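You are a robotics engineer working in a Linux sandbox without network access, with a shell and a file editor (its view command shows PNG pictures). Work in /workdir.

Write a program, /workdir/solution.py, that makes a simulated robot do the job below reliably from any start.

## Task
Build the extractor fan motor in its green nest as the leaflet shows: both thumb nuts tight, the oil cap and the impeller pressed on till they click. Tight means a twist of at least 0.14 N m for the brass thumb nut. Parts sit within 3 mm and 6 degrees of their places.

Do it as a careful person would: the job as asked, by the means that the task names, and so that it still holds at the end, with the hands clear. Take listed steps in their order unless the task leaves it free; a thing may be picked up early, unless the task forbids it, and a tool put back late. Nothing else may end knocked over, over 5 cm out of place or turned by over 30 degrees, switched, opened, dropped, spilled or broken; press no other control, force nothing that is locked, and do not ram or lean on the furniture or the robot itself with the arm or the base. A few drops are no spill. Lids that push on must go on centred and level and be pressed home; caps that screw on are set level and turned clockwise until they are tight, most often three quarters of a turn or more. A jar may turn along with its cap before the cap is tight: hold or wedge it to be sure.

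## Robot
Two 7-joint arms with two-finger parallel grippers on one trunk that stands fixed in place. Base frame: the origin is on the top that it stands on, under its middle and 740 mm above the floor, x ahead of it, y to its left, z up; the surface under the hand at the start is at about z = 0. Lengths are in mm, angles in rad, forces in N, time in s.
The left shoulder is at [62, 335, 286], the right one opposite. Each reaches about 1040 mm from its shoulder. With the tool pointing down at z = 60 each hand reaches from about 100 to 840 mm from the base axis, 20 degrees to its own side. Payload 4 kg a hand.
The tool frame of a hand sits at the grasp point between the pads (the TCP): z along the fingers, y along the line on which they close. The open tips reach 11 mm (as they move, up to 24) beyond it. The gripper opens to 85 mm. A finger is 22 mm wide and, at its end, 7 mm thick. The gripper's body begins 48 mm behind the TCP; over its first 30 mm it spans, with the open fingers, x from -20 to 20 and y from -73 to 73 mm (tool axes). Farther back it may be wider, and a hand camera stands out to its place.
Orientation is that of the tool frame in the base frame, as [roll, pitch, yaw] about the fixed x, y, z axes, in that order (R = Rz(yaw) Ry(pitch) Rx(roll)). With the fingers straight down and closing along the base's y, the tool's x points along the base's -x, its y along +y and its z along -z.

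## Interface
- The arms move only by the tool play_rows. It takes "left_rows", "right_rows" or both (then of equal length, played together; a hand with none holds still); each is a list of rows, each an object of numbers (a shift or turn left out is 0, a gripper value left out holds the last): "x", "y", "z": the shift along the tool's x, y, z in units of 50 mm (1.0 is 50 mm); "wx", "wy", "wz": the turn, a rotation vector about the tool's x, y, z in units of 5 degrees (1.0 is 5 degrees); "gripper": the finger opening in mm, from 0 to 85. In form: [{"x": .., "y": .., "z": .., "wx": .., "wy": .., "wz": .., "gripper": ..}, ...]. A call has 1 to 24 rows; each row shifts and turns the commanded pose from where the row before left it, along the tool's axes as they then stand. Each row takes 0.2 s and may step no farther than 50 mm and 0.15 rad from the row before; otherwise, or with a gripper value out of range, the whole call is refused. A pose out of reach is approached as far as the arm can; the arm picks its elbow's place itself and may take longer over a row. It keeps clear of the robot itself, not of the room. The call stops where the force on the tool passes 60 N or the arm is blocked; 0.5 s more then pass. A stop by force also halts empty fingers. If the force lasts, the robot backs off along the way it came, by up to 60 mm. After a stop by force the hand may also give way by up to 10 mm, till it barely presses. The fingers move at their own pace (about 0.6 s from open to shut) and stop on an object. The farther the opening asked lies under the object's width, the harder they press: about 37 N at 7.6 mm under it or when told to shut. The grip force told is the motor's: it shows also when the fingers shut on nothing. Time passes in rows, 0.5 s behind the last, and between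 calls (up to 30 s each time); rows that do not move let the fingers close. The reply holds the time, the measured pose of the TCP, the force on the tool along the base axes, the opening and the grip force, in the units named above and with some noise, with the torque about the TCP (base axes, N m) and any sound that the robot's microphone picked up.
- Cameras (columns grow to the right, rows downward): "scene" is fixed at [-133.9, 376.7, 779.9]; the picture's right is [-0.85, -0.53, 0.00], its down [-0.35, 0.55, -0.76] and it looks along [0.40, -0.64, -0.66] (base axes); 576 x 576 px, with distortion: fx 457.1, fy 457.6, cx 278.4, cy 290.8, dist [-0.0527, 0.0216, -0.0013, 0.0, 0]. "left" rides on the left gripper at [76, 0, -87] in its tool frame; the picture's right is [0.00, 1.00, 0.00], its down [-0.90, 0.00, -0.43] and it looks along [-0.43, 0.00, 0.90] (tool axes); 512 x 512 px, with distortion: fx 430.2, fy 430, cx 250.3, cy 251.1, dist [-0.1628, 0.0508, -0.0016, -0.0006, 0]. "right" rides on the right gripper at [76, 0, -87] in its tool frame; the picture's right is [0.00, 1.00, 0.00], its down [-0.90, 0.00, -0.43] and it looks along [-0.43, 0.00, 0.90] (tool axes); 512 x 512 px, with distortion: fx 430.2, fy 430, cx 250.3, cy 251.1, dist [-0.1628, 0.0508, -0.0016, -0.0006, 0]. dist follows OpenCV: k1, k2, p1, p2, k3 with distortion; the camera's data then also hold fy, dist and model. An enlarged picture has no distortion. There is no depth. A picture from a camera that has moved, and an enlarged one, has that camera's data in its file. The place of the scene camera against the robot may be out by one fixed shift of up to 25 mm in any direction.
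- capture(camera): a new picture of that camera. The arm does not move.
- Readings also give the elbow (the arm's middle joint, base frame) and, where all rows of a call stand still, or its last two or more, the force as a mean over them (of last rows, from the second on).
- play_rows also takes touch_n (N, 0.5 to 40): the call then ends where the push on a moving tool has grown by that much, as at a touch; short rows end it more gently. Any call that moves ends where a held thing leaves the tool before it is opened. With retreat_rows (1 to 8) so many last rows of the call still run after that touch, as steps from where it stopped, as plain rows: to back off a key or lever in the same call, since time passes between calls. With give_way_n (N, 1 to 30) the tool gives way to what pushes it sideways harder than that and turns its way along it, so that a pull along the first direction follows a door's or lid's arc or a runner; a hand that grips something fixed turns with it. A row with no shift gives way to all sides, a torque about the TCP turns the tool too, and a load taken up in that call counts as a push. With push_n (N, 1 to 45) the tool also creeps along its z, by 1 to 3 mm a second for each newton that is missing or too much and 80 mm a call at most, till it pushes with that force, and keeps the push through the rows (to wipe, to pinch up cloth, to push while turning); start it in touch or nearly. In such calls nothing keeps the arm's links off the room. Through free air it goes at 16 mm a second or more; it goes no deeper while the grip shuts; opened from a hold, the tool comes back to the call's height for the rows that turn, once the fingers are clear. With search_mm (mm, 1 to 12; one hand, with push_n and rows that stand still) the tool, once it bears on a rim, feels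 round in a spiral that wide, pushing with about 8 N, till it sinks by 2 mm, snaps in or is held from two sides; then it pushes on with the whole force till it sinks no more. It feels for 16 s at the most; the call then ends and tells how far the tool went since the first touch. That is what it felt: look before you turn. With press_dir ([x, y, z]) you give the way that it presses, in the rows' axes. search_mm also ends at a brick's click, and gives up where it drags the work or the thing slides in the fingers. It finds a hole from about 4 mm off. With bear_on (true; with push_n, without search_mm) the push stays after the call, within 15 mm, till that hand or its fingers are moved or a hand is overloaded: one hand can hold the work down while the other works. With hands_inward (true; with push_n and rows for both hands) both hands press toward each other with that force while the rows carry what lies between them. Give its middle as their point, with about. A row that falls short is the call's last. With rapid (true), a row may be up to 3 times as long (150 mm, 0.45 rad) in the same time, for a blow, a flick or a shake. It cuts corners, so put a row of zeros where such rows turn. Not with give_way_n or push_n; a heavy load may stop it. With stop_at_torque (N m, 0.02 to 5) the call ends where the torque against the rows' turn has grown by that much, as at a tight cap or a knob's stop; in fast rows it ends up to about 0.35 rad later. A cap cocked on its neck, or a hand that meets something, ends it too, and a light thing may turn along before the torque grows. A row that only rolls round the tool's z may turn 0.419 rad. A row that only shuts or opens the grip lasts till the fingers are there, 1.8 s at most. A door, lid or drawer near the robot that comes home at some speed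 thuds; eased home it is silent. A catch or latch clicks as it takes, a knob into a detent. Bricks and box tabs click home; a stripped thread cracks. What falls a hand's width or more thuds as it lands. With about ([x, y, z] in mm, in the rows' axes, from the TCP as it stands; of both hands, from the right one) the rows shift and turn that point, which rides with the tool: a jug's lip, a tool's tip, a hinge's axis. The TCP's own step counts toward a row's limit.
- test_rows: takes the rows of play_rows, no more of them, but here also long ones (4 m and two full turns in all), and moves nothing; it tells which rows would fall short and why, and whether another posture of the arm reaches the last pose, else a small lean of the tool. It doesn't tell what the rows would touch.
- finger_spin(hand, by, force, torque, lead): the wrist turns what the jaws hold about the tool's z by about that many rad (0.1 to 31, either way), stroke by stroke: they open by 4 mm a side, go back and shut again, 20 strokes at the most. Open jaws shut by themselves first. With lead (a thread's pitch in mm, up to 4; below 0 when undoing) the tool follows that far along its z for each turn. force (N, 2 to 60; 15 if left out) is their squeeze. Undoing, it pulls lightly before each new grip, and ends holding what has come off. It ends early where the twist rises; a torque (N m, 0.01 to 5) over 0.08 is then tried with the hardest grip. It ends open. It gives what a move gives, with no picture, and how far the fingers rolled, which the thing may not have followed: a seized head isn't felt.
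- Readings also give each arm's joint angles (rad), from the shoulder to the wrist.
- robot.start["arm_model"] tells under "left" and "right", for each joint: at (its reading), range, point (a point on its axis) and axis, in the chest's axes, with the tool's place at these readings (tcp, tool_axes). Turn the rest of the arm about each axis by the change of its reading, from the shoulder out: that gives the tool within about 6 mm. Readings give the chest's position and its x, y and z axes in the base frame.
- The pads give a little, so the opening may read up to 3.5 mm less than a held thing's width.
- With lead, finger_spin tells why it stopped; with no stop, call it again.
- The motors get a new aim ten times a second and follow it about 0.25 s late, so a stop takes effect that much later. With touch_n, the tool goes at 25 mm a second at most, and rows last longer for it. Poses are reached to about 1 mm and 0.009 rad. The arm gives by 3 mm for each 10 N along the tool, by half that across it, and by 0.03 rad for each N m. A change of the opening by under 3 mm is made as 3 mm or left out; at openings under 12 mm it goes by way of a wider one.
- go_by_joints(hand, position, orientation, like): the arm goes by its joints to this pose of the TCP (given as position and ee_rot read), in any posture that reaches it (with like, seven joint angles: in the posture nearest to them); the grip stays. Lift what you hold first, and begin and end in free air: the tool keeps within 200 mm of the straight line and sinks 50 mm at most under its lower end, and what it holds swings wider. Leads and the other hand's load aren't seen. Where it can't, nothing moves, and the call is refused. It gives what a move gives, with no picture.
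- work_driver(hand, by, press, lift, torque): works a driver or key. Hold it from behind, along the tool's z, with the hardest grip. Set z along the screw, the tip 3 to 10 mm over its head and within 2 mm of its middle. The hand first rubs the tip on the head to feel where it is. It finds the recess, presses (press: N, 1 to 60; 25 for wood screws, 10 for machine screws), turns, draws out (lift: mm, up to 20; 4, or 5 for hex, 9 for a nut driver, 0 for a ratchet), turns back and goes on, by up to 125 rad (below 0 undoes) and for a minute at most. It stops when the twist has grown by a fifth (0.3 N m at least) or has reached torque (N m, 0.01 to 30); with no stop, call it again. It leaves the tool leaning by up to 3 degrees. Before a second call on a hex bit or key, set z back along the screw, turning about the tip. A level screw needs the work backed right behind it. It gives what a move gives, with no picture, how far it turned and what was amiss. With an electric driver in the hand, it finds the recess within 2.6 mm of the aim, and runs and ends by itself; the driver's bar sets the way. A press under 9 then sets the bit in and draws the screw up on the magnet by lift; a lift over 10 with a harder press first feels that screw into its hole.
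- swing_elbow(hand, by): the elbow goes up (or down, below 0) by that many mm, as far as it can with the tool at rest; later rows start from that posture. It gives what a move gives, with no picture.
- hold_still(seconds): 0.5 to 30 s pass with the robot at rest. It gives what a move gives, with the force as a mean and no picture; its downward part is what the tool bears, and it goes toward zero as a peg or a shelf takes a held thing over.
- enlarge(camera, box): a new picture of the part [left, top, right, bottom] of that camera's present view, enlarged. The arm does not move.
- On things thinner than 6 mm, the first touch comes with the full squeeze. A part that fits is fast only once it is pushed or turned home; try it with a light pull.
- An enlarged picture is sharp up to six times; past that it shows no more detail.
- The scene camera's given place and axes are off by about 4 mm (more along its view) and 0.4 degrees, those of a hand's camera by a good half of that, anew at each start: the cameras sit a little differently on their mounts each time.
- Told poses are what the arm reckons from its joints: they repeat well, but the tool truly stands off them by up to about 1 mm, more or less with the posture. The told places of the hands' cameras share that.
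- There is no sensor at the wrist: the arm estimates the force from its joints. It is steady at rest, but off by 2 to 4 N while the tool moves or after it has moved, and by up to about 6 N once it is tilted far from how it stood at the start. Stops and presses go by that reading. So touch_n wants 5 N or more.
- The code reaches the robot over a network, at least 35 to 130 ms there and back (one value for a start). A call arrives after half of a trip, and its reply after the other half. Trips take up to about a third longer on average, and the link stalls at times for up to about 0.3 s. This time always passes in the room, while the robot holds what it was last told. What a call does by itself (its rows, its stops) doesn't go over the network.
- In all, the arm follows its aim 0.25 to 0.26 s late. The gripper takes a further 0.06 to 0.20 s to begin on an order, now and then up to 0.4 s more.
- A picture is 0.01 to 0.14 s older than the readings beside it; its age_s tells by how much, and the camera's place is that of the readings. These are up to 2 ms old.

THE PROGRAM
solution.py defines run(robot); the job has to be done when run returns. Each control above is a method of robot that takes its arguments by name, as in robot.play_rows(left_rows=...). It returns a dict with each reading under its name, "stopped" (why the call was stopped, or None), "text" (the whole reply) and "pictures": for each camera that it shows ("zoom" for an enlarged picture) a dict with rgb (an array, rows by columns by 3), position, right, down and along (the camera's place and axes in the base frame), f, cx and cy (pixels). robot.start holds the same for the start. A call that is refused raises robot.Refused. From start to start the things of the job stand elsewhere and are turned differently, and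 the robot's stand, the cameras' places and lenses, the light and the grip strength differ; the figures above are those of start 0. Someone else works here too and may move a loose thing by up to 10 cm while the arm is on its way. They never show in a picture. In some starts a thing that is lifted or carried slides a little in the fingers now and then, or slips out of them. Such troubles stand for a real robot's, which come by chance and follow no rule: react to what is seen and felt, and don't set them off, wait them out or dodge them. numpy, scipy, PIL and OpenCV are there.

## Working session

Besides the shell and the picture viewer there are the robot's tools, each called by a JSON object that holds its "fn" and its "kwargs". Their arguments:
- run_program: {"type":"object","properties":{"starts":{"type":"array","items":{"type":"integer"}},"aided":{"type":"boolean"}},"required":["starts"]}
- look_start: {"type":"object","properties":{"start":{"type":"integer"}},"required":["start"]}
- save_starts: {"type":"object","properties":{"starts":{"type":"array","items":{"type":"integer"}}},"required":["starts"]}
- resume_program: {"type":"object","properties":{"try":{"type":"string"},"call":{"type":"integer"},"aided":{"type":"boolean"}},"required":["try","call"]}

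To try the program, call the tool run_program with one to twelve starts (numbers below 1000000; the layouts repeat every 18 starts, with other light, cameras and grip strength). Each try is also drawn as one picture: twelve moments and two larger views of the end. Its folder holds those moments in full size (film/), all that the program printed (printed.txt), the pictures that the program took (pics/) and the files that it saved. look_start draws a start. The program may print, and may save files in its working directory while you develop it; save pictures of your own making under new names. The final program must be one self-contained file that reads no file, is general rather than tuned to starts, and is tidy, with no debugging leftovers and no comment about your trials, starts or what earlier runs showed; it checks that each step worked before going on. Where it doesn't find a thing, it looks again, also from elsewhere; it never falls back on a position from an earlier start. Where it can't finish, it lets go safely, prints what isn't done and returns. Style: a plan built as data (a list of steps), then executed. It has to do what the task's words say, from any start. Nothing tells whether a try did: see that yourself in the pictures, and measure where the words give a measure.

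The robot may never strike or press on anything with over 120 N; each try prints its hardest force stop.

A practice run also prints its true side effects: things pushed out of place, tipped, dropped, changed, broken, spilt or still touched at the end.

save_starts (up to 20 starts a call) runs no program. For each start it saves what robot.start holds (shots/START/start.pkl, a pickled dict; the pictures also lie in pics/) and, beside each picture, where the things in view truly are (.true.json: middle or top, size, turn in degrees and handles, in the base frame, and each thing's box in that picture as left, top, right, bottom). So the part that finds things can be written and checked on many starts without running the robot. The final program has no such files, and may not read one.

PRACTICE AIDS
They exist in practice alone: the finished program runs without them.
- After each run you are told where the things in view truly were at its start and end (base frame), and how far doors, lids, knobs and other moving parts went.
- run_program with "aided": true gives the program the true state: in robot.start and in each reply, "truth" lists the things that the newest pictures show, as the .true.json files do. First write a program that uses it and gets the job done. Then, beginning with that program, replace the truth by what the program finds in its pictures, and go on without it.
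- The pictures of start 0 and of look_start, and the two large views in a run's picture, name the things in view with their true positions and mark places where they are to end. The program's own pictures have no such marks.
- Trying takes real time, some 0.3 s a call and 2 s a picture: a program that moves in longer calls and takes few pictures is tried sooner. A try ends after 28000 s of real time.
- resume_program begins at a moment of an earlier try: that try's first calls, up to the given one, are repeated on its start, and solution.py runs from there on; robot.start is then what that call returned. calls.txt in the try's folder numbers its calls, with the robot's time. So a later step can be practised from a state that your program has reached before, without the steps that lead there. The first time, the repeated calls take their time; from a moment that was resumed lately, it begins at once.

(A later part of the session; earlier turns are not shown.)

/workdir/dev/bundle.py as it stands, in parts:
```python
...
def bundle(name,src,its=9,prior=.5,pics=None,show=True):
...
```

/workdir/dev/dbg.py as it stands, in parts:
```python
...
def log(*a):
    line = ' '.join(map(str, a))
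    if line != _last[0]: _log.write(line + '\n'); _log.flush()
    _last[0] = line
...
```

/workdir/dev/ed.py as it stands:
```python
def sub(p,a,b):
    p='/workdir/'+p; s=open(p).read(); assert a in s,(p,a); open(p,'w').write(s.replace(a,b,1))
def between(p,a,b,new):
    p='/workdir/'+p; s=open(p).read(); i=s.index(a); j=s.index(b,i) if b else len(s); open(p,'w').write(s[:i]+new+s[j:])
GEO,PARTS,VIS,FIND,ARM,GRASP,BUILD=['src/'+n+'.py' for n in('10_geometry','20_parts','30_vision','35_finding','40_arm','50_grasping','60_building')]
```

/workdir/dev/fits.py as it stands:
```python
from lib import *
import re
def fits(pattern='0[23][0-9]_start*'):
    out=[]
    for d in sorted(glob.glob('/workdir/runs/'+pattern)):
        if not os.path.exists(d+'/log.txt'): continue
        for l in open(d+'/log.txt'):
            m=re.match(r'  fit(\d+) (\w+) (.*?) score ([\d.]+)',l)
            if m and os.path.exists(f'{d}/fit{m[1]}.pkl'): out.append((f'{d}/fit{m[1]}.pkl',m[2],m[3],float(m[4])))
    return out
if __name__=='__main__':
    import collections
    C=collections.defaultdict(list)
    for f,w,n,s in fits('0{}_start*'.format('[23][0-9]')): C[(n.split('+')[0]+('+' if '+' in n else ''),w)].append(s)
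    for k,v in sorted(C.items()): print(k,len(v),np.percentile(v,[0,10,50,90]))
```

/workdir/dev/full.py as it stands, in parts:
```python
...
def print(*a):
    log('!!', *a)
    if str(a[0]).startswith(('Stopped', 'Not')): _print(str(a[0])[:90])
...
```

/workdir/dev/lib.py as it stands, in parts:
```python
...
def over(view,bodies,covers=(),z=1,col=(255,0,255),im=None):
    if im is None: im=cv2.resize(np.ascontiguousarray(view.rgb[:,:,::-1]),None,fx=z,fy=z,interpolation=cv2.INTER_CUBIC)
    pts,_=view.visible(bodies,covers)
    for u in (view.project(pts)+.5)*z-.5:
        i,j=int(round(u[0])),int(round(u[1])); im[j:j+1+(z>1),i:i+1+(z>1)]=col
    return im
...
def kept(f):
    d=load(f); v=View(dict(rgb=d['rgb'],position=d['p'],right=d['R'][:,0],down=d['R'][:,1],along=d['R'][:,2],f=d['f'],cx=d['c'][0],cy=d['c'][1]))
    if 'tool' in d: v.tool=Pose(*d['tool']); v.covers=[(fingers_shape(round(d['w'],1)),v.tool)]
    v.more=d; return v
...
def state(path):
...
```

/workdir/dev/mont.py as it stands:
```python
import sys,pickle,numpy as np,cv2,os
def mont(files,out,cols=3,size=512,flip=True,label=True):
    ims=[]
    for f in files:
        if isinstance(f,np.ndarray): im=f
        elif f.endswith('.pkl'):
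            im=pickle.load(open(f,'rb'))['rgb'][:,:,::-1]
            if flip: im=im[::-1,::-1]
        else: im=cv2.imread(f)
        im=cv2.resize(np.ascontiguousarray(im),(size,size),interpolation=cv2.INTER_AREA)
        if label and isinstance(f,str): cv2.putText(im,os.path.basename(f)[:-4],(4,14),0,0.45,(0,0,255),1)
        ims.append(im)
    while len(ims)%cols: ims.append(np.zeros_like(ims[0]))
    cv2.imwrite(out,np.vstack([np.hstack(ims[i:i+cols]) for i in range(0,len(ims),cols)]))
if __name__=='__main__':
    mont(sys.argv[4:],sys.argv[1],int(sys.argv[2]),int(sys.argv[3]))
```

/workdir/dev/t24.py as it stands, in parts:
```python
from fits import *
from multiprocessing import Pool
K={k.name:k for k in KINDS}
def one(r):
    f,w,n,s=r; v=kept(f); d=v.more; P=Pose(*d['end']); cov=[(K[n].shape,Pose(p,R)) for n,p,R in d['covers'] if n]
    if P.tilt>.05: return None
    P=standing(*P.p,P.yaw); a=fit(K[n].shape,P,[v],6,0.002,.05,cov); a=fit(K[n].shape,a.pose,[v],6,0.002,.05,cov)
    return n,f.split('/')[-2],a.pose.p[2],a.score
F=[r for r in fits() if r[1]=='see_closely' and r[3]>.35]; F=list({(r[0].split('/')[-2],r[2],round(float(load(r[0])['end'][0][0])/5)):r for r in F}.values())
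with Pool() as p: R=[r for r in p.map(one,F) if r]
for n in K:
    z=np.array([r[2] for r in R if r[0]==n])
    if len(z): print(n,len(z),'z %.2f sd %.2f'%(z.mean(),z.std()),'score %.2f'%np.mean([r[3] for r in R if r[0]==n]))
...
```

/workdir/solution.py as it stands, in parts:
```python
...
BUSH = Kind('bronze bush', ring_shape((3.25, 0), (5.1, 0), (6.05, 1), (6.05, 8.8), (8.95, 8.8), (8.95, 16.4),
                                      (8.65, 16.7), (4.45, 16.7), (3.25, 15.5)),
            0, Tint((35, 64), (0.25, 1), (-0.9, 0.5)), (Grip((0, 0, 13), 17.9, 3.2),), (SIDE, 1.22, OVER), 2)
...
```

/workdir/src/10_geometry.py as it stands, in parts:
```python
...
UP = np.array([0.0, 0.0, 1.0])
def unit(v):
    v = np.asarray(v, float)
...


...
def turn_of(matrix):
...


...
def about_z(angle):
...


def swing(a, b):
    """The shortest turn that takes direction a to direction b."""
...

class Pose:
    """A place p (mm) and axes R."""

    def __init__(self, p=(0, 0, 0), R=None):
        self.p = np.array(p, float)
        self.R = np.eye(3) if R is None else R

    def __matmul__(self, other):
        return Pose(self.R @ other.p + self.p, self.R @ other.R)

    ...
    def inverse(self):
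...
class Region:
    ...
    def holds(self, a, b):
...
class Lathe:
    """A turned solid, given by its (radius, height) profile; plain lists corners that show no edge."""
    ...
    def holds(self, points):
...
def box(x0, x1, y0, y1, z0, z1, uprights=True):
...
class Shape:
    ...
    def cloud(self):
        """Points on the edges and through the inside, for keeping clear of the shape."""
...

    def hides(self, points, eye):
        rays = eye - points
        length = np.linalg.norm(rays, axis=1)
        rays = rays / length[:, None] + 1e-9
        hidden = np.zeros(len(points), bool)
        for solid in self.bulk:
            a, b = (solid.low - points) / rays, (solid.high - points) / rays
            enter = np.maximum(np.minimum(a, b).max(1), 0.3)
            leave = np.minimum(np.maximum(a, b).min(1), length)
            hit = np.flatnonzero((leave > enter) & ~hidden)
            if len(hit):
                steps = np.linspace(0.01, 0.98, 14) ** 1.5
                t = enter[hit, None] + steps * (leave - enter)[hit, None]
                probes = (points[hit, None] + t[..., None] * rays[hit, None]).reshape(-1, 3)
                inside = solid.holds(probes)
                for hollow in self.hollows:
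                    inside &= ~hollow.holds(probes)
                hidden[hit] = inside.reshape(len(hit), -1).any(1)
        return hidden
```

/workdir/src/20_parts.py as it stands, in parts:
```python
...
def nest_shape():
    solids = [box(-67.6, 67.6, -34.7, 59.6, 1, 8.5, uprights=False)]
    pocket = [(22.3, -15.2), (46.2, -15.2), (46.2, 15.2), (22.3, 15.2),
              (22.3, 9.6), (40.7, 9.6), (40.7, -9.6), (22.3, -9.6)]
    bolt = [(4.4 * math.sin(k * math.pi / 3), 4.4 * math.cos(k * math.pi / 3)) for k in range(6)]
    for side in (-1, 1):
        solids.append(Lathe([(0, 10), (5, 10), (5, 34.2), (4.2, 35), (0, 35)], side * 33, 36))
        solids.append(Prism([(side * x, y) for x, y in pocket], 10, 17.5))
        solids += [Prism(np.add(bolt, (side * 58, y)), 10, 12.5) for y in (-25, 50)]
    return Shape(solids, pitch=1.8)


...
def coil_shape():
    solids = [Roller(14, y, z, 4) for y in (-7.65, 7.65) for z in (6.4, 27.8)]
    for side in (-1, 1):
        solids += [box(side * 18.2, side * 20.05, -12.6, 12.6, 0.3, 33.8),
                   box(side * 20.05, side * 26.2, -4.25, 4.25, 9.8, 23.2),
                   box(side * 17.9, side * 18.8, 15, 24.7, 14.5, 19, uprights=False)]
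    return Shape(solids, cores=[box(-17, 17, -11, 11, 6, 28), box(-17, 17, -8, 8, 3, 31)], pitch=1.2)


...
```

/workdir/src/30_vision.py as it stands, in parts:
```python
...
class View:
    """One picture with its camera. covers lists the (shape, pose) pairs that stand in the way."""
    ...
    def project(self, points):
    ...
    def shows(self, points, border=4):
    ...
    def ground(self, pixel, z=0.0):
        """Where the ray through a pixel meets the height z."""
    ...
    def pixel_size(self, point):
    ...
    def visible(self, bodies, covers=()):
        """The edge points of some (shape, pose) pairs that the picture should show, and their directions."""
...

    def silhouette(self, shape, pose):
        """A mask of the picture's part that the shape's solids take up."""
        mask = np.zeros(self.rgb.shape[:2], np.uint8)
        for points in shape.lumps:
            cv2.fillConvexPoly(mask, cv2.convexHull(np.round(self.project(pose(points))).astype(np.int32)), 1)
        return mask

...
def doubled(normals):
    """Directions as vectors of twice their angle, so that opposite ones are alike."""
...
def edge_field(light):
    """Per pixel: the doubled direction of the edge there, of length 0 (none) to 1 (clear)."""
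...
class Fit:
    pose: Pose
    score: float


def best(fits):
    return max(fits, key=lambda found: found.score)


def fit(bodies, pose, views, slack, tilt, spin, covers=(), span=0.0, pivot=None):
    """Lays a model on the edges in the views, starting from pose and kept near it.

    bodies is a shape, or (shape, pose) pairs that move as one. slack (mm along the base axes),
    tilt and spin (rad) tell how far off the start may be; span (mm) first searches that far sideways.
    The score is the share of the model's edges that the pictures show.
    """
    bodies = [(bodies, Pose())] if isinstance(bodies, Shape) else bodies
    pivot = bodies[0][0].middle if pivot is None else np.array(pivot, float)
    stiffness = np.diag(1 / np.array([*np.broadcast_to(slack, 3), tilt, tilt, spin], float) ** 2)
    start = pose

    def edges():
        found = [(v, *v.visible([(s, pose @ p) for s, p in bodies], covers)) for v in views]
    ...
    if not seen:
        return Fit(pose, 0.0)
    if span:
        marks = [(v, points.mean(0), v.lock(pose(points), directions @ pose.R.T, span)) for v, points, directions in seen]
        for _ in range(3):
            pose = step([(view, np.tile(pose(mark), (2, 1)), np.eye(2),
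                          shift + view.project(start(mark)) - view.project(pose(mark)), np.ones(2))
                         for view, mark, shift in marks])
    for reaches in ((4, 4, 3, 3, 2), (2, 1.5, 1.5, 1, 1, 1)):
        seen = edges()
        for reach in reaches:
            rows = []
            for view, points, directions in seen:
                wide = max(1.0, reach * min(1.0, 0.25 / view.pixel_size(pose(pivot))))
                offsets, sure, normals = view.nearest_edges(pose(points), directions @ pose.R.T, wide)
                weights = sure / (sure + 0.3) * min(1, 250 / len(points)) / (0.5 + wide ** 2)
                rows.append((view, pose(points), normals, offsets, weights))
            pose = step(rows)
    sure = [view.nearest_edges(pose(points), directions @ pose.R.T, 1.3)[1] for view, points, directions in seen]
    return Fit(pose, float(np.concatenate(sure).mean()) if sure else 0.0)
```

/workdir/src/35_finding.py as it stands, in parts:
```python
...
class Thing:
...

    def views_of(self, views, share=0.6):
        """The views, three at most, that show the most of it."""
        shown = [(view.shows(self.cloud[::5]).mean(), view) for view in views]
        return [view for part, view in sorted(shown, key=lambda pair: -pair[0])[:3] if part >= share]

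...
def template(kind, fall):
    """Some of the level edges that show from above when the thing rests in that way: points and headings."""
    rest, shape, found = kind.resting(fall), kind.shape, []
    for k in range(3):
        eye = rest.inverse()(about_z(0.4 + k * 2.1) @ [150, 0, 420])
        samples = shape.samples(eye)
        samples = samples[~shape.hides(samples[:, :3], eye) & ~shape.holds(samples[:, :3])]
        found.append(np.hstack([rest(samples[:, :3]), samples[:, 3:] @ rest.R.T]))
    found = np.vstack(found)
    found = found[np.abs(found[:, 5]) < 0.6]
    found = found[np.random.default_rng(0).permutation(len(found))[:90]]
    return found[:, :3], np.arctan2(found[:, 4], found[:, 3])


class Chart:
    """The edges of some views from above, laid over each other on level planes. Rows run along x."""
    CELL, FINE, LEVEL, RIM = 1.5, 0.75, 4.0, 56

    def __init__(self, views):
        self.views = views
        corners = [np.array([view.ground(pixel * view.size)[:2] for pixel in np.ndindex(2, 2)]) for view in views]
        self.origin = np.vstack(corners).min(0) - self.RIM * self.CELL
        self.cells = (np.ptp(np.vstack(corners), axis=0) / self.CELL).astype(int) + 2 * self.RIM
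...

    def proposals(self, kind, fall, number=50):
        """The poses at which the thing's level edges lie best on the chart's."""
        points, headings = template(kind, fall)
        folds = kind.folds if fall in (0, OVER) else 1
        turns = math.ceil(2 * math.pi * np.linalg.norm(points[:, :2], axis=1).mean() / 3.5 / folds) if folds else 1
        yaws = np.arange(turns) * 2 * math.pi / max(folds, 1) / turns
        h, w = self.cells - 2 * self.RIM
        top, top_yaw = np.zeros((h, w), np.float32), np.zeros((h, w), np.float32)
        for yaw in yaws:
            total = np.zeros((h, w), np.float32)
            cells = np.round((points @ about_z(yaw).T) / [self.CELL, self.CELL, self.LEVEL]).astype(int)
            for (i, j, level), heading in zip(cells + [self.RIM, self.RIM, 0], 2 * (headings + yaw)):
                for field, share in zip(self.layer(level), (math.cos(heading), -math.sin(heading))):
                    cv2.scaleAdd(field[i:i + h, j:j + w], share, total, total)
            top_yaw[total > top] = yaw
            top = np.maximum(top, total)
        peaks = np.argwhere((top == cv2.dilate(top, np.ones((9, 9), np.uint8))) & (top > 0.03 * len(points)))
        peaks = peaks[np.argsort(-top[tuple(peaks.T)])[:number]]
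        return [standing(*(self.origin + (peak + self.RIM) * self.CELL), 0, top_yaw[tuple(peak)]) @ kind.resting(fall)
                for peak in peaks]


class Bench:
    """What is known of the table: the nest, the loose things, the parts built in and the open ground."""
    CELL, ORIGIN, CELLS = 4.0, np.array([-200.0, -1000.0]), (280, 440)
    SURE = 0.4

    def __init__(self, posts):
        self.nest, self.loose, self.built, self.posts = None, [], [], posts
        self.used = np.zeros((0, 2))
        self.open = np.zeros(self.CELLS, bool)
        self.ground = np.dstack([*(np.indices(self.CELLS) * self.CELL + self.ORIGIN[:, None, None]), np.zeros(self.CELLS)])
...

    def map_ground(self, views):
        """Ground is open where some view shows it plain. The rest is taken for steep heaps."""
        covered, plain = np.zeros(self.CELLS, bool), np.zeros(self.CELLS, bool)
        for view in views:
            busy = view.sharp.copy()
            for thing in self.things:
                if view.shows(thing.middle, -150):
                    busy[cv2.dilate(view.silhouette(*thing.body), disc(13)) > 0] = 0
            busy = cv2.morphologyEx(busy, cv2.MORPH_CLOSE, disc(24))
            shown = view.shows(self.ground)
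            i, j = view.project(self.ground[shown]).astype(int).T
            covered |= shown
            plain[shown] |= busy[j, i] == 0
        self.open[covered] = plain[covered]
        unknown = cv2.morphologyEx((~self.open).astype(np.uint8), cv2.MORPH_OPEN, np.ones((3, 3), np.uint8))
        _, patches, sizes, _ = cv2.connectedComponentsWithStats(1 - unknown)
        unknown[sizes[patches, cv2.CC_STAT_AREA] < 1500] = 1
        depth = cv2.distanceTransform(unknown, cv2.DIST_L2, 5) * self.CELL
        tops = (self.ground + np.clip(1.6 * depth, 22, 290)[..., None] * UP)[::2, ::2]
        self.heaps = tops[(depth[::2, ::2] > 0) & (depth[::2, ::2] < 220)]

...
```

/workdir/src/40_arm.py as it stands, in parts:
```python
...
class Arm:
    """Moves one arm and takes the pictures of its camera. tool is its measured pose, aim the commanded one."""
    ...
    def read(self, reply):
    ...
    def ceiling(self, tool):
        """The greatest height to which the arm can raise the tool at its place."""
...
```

View /workdir/tmp/m.png

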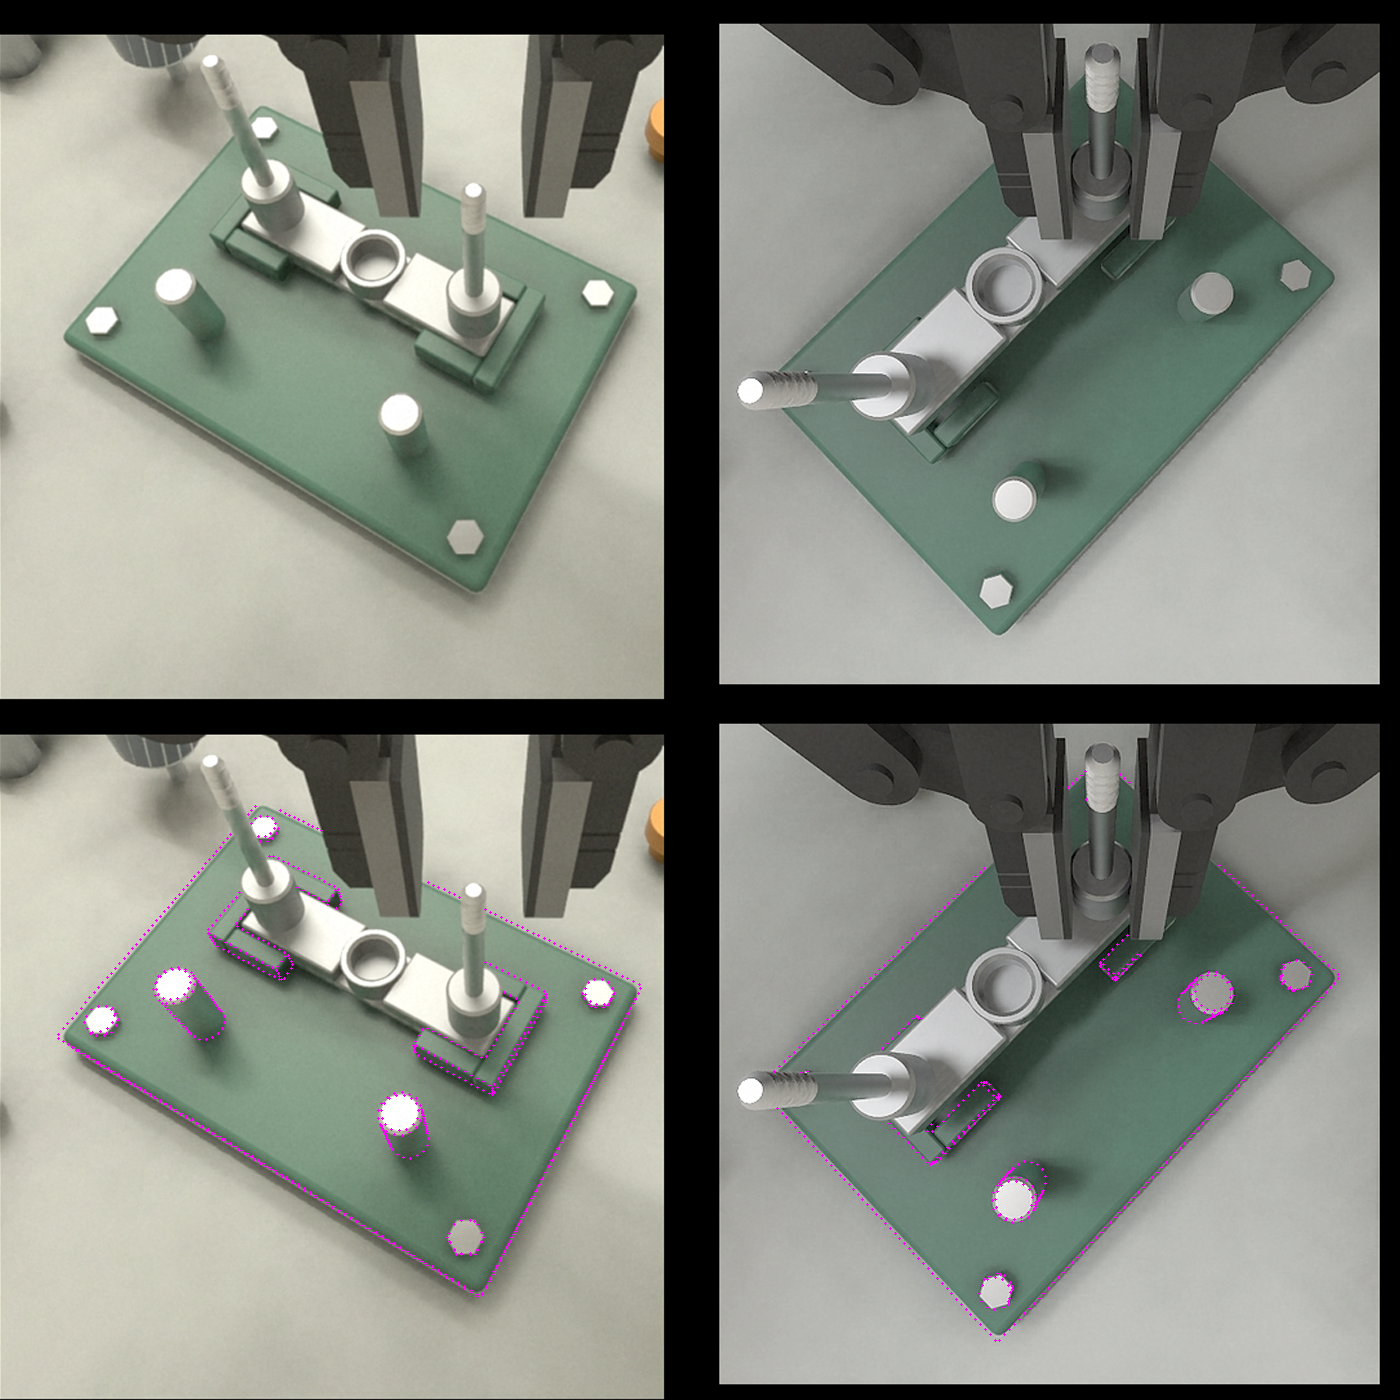

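```bash
cd /workdir
cat > dev/x.py <<'EOF'
from ed import *
sub(PARTS,"box(-67.6, 67.6, -34.7, 59.6, 1, 8.5,","box(-67.75, 67.75, -34.8, 59.65, 1.2, 8,")
sub(PARTS,"""[(22.3, -15.2), (46.2, -15.2), (46.2, 15.2), (22.3, 15.2),
              (22.3, 9.6), (40.7, 9.6), (40.7, -9.6), (22.3, -9.6)]""","""[(22.3, -15.25), (46.1, -15.25), (46.1, 15.25), (22.3, 15.25),
              (22.3, 9.5), (41, 9.5), (41, -9.5), (22.3, -9.5)]""")
sub(PARTS,"Lathe([(0, 10), (5, 10), (5, 34.2), (4.2, 35), (0, 35)], side * 33, 36)","Lathe([(0, 10), (4.95, 10), (4.95, 34.7), (0, 34.7)], side * 33, 36, plain=(1,))")
sub(PARTS,"box(side * 18.2, side * 20.05, -12.6","box(side * 18.26, side * 20.12, -12.6")
sub(PARTS,"box(side * 20.05, side * 26.2,","box(side * 20.12, side * 26.27,")
sub(PARTS,"(-7.65, 7.65)","(-7.7, 7.7)")
sub(PARTS,"side * 17.9, side * 18.8,","side * 17.95, side * 18.9,")
# geometry
sub(GEO,'''class Pose:
''','''def all_round(count):
    """Directions spread evenly over the sphere."""
    z, angle = np.linspace(1, -1, count), np.arange(count) * math.pi * (3 - math.sqrt(5))
    return np.column_stack([np.sqrt(1 - z * z) * np.cos(angle), np.sqrt(1 - z * z) * np.sin(angle), z])


class Pose:
''')
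sub(GEO,'''    def hides(self, points, eye):''','''    def showing(self, eye):
        """The samples that the shape itself does not hide."""
        samples = self.samples(eye)
        return samples[~self.hides(samples[:, :3], eye) & ~self.holds(samples[:, :3])]

    def hides(self, points, eye):''')
# vision
sub(VIS,'''    pose: Pose
    score: float

''','''    pose: Pose
    score: float
    points: int = 0

    @property
    def evidence(self):
        """Grows with the edges that are found, and shrinks with those that are not."""
        return (self.score - 0.3) * self.points

''')
sub(VIS,"covers=(), span=0.0, pivot=None):","covers=(), span=0.0, pivot=None, rough=False):")
sub(VIS,"""    tilt and spin (rad) tell how far off the start may be; span (mm) first searches that far sideways.
""","""    tilt and spin (rad) tell how far off the start may be; span (mm) first searches that far sideways,
    and a rough start is first drawn to edges farther off.
""")
sub(VIS,"for reaches in ((4, 4, 3, 3, 2), (2, 1.5, 1.5, 1, 1, 1)):","for reaches in [(12, 12, 9, 9, 6, 6)] * rough + [(4, 4, 3, 3, 2), (2, 1.5, 1.5, 1, 1, 1)]:")
sub(VIS,"return Fit(pose, float(np.concatenate(sure).mean()) if sure else 0.0)","return Fit(pose, float(np.concatenate(sure).mean()), sum(map(len, sure))) if sure else Fit(pose, 0.0)")
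sub(FIND,'''        eye = rest.inverse()(about_z(0.4 + k * 2.1) @ [150, 0, 420])
        samples = shape.samples(eye)
        samples = samples[~shape.hides(samples[:, :3], eye) & ~shape.holds(samples[:, :3])]
''','''        samples = shape.showing(rest.inverse()(about_z(0.4 + k * 2.1) @ [150, 0, 420]))
''')
between(FIND,'class Chart:','    def proposals(self, kind, fall','''class Plan:
    """A view's edges as if its camera looked straight down, less those of known bodies. Rows run along x."""

    def __init__(self, view, grain, blur, known=()):
        outline = np.array([view.ground(pixel * view.size)[:2] for pixel in np.ndindex(2, 2)])
        self.eye, self.grain, self.low, self.high = view.camera.p, grain, outline.min(0), outline.max(0)
        x, y = np.meshgrid(*(np.arange(a, b, grain) for a, b in zip(self.low, self.high)), indexing='ij')
        pixels = view.project(np.dstack([x, y, 0 * x])).astype(np.float32)
        light, wanted = (cv2.remap(image, pixels, None, cv2.INTER_LINEAR, borderMode=cv2.BORDER_REPLICATE)
                         for image in (view.light, view.unexplained(known)))
        wanted *= ((pixels > 2) & (pixels < view.size - 3)).all(-1)
        field = np.dstack([edge_field(light), np.ones(x.shape, np.float32)]) * wanted[..., None]
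        self.field = cv2.GaussianBlur(field, (0, 0), blur / grain)

    def at_height(self, z, origin, cell, cells):
        """The edges on a grid, if they all lay at that height; the third channel tells where the view counts."""
        scale = self.eye[2] / (self.eye[2] - z)
        shift = (self.eye[:2] + (origin - self.eye[:2]) * scale - self.low) / self.grain
        step = scale * cell / self.grain
        return cv2.warpAffine(self.field, np.array([[step, 0, shift[1]], [0, step, shift[0]]]), cells[::-1],
                              flags=cv2.INTER_LINEAR | cv2.WARP_INVERSE_MAP)


class Chart:
    """The plans of many views laid over each other, for finding things that rest on the table in known ways."""
    CELL, LEVEL, RIM = 1.5, 4.0, 56

    def __init__(self, views):
        self.views, self.plans, self.layers = views, [Plan(view, 0.75, 0.9) for view in views], {}
        corners = np.array([corner for plan in self.plans for corner in (plan.low, plan.high)])
        self.origin = corners.min(0) - self.RIM * self.CELL
        self.cells = (np.ptp(corners, axis=0) / self.CELL).astype(int) + 2 * self.RIM

    def layer(self, level):
        if level not in self.layers:
            total = sum(plan.at_height(level * self.LEVEL, self.origin, self.CELL, self.cells) for plan in self.plans)
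            self.layers[level] = [total[..., k] / np.maximum(total[..., 2], 1) for k in (0, 1)]
        return self.layers[level]

''')
sub(FIND,'''class Bench:
''','''ASPECTS = all_round(180)


@lru_cache(maxsize=None)
def aspect(kind, index):
    """Some of the edge samples that show from one of the ASPECTS, about the middle, and how many there are in all."""
    samples = kind.shape.showing(kind.shape.middle + 450 * ASPECTS[index])
    chosen = samples[np.random.default_rng(0).permutation(len(samples))[:48]]
    return chosen[:, :3] - kind.shape.middle, chosen[:, 3:], len(samples)


def attitudes(kind):
    """Axes for all the ways in which a thing can be turned, some 15 degrees apart."""
    if not kind.folds:
        return [swing(UP, axis) for axis in ASPECTS]
    ups = [up for up in ASPECTS if math.atan2(up[1], up[0]) % (2 * math.pi) <= 2 * math.pi / kind.folds]
    return [about_z(k * math.pi / 12) @ swing(up, UP) for up in ups for k in range(24)]


def sweep(kind, views, known, centre, reach, highest):
    """Likely poses, in any attitude, of a thing within reach of a place and with its foot no higher than highest."""
    size = np.linalg.norm(kind.shape.high - kind.shape.low)
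    cell = max(0.8, size / 48)
    n, rim = 2 * round(reach / cell) + 1, math.ceil(0.7 * size / cell)
    origin = centre[:2] - (n // 2 + rim) * cell
    heights = np.arange(0, highest + size / 2 + 5 * cell, 4 * cell)
    stacks = []
    for view in views:
        plan = Plan(view, 0.3, 0.8 * cell, known)
        stack = np.array([plan.at_height(z, origin, cell, (n + 2 * rim,) * 2)[..., :2] for z in heights])
        stack /= np.linalg.norm(stack, axis=-1, keepdims=True) + 0.3 / cell
        stacks.append(np.moveaxis(stack, -1, 0).copy())
    found = []
    for axes in attitudes(kind):
        foot = -((kind.shape.cloud - kind.shape.middle) @ axes[2]).min()
        first = round(foot / (4 * cell))
        levels = np.s_[first:first + 1 + math.ceil(highest / (4 * cell))]
        total = np.zeros((len(heights[levels]), n, n), np.float32)
        for view, stack in zip(views, stacks):
            eye = view.camera.p - [*centre[:2], foot + highest / 2]
            points, directions, count = aspect(kind, int(np.argmax(ASPECTS @ (eye @ axes))))
            points, directions = points @ axes.T, directions @ axes.T
            cast = (points[:, :2] * eye[2] - eye[:2] * points[:, 2:]) / (eye[2] - points[:, 2:])
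            headings = math.sqrt(count) * doubled(unit(directions[:, :2] * eye[2] - eye[:2] * directions[:, 2:]))
            for (i, j), heading in zip(np.round(cast / cell).astype(int) + rim, (headings * (-1, -1)).tolist()):
                for field, share in zip(stack, heading):
                    total += share * field[levels, i:i + n, j:j + n]
        k, i, j = np.unravel_index(total.argmax(), total.shape)
        middle = np.array([*(origin + np.add((i, j), rim) * cell), foot + k * 4 * cell])
        found.append(Fit(Pose(middle - axes @ kind.shape.middle, axes), total.max()))
    return [seen.pose for seen in sorted(found, key=lambda seen: -seen.score)]


class Bench:
''')
sub(VIS,'''    def silhouette(self, shape, pose):''','''    def unexplained(self, bodies):
        """An image that is 0 along the edges of the bodies and 1 elsewhere."""
        image = np.ones(self.rgb.shape[:2], np.float32)
        for point in self.visible(bodies)[0] if bodies else ():
            cv2.circle(image, np.round(self.project(point)).astype(int).tolist(), round(1.2 / self.pixel_size(point)), 0, -1)
        return image

    def silhouette(self, shape, pose):''')
EOF
cd dev && python3 x.py && cat > t26.py <<'EOF'
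from lib import *
for run,st,kind,c in (('028_start18',None,BUSH,None),('030_start26',None,BUSH,(331,-282,9)),('030_start27',None,BUSH,(258,-205,8))):
    print(run, sorted(os.path.basename(f) for f in glob.glob(f'/workdir/runs/{run}/look*_0.pkl')), os.popen(f'grep -m1 -A8 "left the tool" /workdir/runs/{run}/log.txt | grep -E "checkp|truth"').read())
EOF
python3 t26.py; sed -n 1,12p t10.py
```

```text
028_start18 ['look10_0.pkl', 'look2_0.pkl', 'look3_0.pkl', 'look4_0.pkl', 'look5_0.pkl', 'look6_0.pkl', 'look7_0.pkl', 'look8_0.pkl', 'look9_0.pkl'] #### checkpoint 60 recover lower bush

030_start26 ['look2_0.pkl', 'look3_0.pkl', 'look4_0.pkl', 'look5_0.pkl', 'look6_0.pkl', 'look7_0.pkl', 'look8_0.pkl', 'look9_0.pkl'] #### checkpoint 325 recover upper bush

030_start27 ['look2_0.pkl'] #### checkpoint 79 recover lower bush
   truth {('bronze bush', 258.0, -205.0, 8.0, 70), ('bronze bush', 396.0, -286.0, 9.0, 0)}

from lib import *
ims=[]
for s in map(int,sys.argv[1:]):
    V=survey(s); t=time.time(); B=Bench(); B.update(V); print(s,round(time.time()-t,1),compare(B,s)); ims.append(draw_bench(B))
mont(ims,'/workdir/tmp/m.png',3,400)
```

```bash
cd /workdir && cat > dev/x.py <<'EOF'
from ed import *
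sub(FIND,"(headings * (-1, -1))","(headings * (1, -1))")
sub(FIND,'''    def views_of(self, views, share=0.6):''','''    def sunk_in(self, other):
        """The share of it that would lie inside the other."""
        return other.kind.shape.holds(other.pose.inverse()(self.cloud)).mean()

    def resembles(self, pose):
        """Whether a pose is much the same as its own."""
        turned = self.pose.R.T @ pose.R
        angle = np.linalg.norm(turn_of(turned)) if self.kind.folds else math.acos(np.clip(turned[2, 2], -1, 1))
        return angle < 0.38 and np.linalg.norm(pose(self.kind.shape.middle) - self.middle) < 6

    def views_of(self, views, share=0.6):''')
sub(FIND,'''    def map_ground(self, views):''','''    def identify(self, kind, views, centre, reach):
        """The best match, in any attitude, for a thing of that kind near a place; None if nothing could be it."""
        near = [thing for thing in self.things if np.linalg.norm((thing.middle - centre)[:2]) < reach + 130]
        known = [thing.body for thing in near]
        beneath = [thing.cloud[:, 2].max() for thing in self.fixed
                   if np.linalg.norm((thing.cloud - centre)[:, :2], axis=1).min() < reach]
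        hopefuls, found = [], []
        for pose in sweep(kind, views, known, centre, reach, max(beneath, default=0)):
            if len(hopefuls) < 30 and not any(thing.resembles(pose) for thing in hopefuls):
                hopefuls.append(Thing(kind, pose))
        for thing in hopefuls:
            seen = fit(kind.shape, thing.pose, views, 4.0, 0.2, 0.2, known, rough=True)
            thing.pose = seen.pose
            if thing.cloud[:, 2].min() > -2.5 and sum(thing.sunk_in(other) for other in near) < 0.08:
                found.append(seen)
        if LOGGING is not None: LOGGING[:] = found
        return max(found, key=lambda seen: seen.evidence, default=None)

    def map_ground(self, views):''')
sub(FIND,"ASPECTS = all_round(180)","ASPECTS = all_round(180)\nLOGGING = []")
EOF
cd dev && python3 x.py && cat > t26.py <<'EOF'
from lib import *
ims=[]
for run,st,kind,c in (('028_start18',60,BUSH,(326,-156,0)),('030_start26',325,BUSH,(331,-262,9)),('030_start27',79,BUSH,(278,-185,8))):
    b=state(f'/workdir/runs/{run}/state{st}.pkl'); V=[kept(f) for f in sorted(glob.glob(f'/workdir/runs/{run}/look2_*.pkl'))]; c=np.array(c,float)
    V=[v for v in V if v.shows(c,20)]; t=time.time()
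    r=b.bench.identify(kind,V,c,80 if st==60 else 50); print(run,len(V),round(time.time()-t,1))
    for s in sorted(LOGGING,key=lambda s:-s.evidence)[:5]: print('  ',s.pose(kind.shape.middle),round(math.degrees(s.pose.tilt)),round(s.score,2),s.points)
    ims+=[over(v,[(kind.shape,r.pose)]) for v in V[:2]]
mont(ims,'/workdir/tmp/m.png',3,512)
EOF
OMP_NUM_THREADS=1 python3 t26.py
```

```text
028_start18 3 17.6
   [ 299.27 -240.86   63.81] 165 0.37 318
   [ 367.29 -174.13   29.87] 97 0.24 939
   [ 382.3  -178.09   53.47] 62 0.22 958
   [392.57 -93.43  62.24] 81 0.18 776
   [ 376.21 -180.13   33.39] 78 0.19 956
030_start26 3 6.0
   [ 333.02 -283.6     8.86] 91 0.48 932
   [ 333.28 -283.27    6.87] 82 0.33 983
   [ 331.95 -284.95    8.26] 52 0.32 941
   [ 333.   -279.47    8.71] 164 0.3 985
   [ 335.79 -282.05   11.26] 62 0.3 930
030_start27 3 8.4
   [ 259.32 -206.62    6.52] 67 0.5 986
   [ 259.39 -206.65    6.57] 67 0.5 984
   [ 263.29 -205.14   16.69] 114 0.36 916
   [ 258.99 -202.94    8.11] 165 0.29 999
   [ 259.11 -204.71   10.69] 83 0.29 942
```

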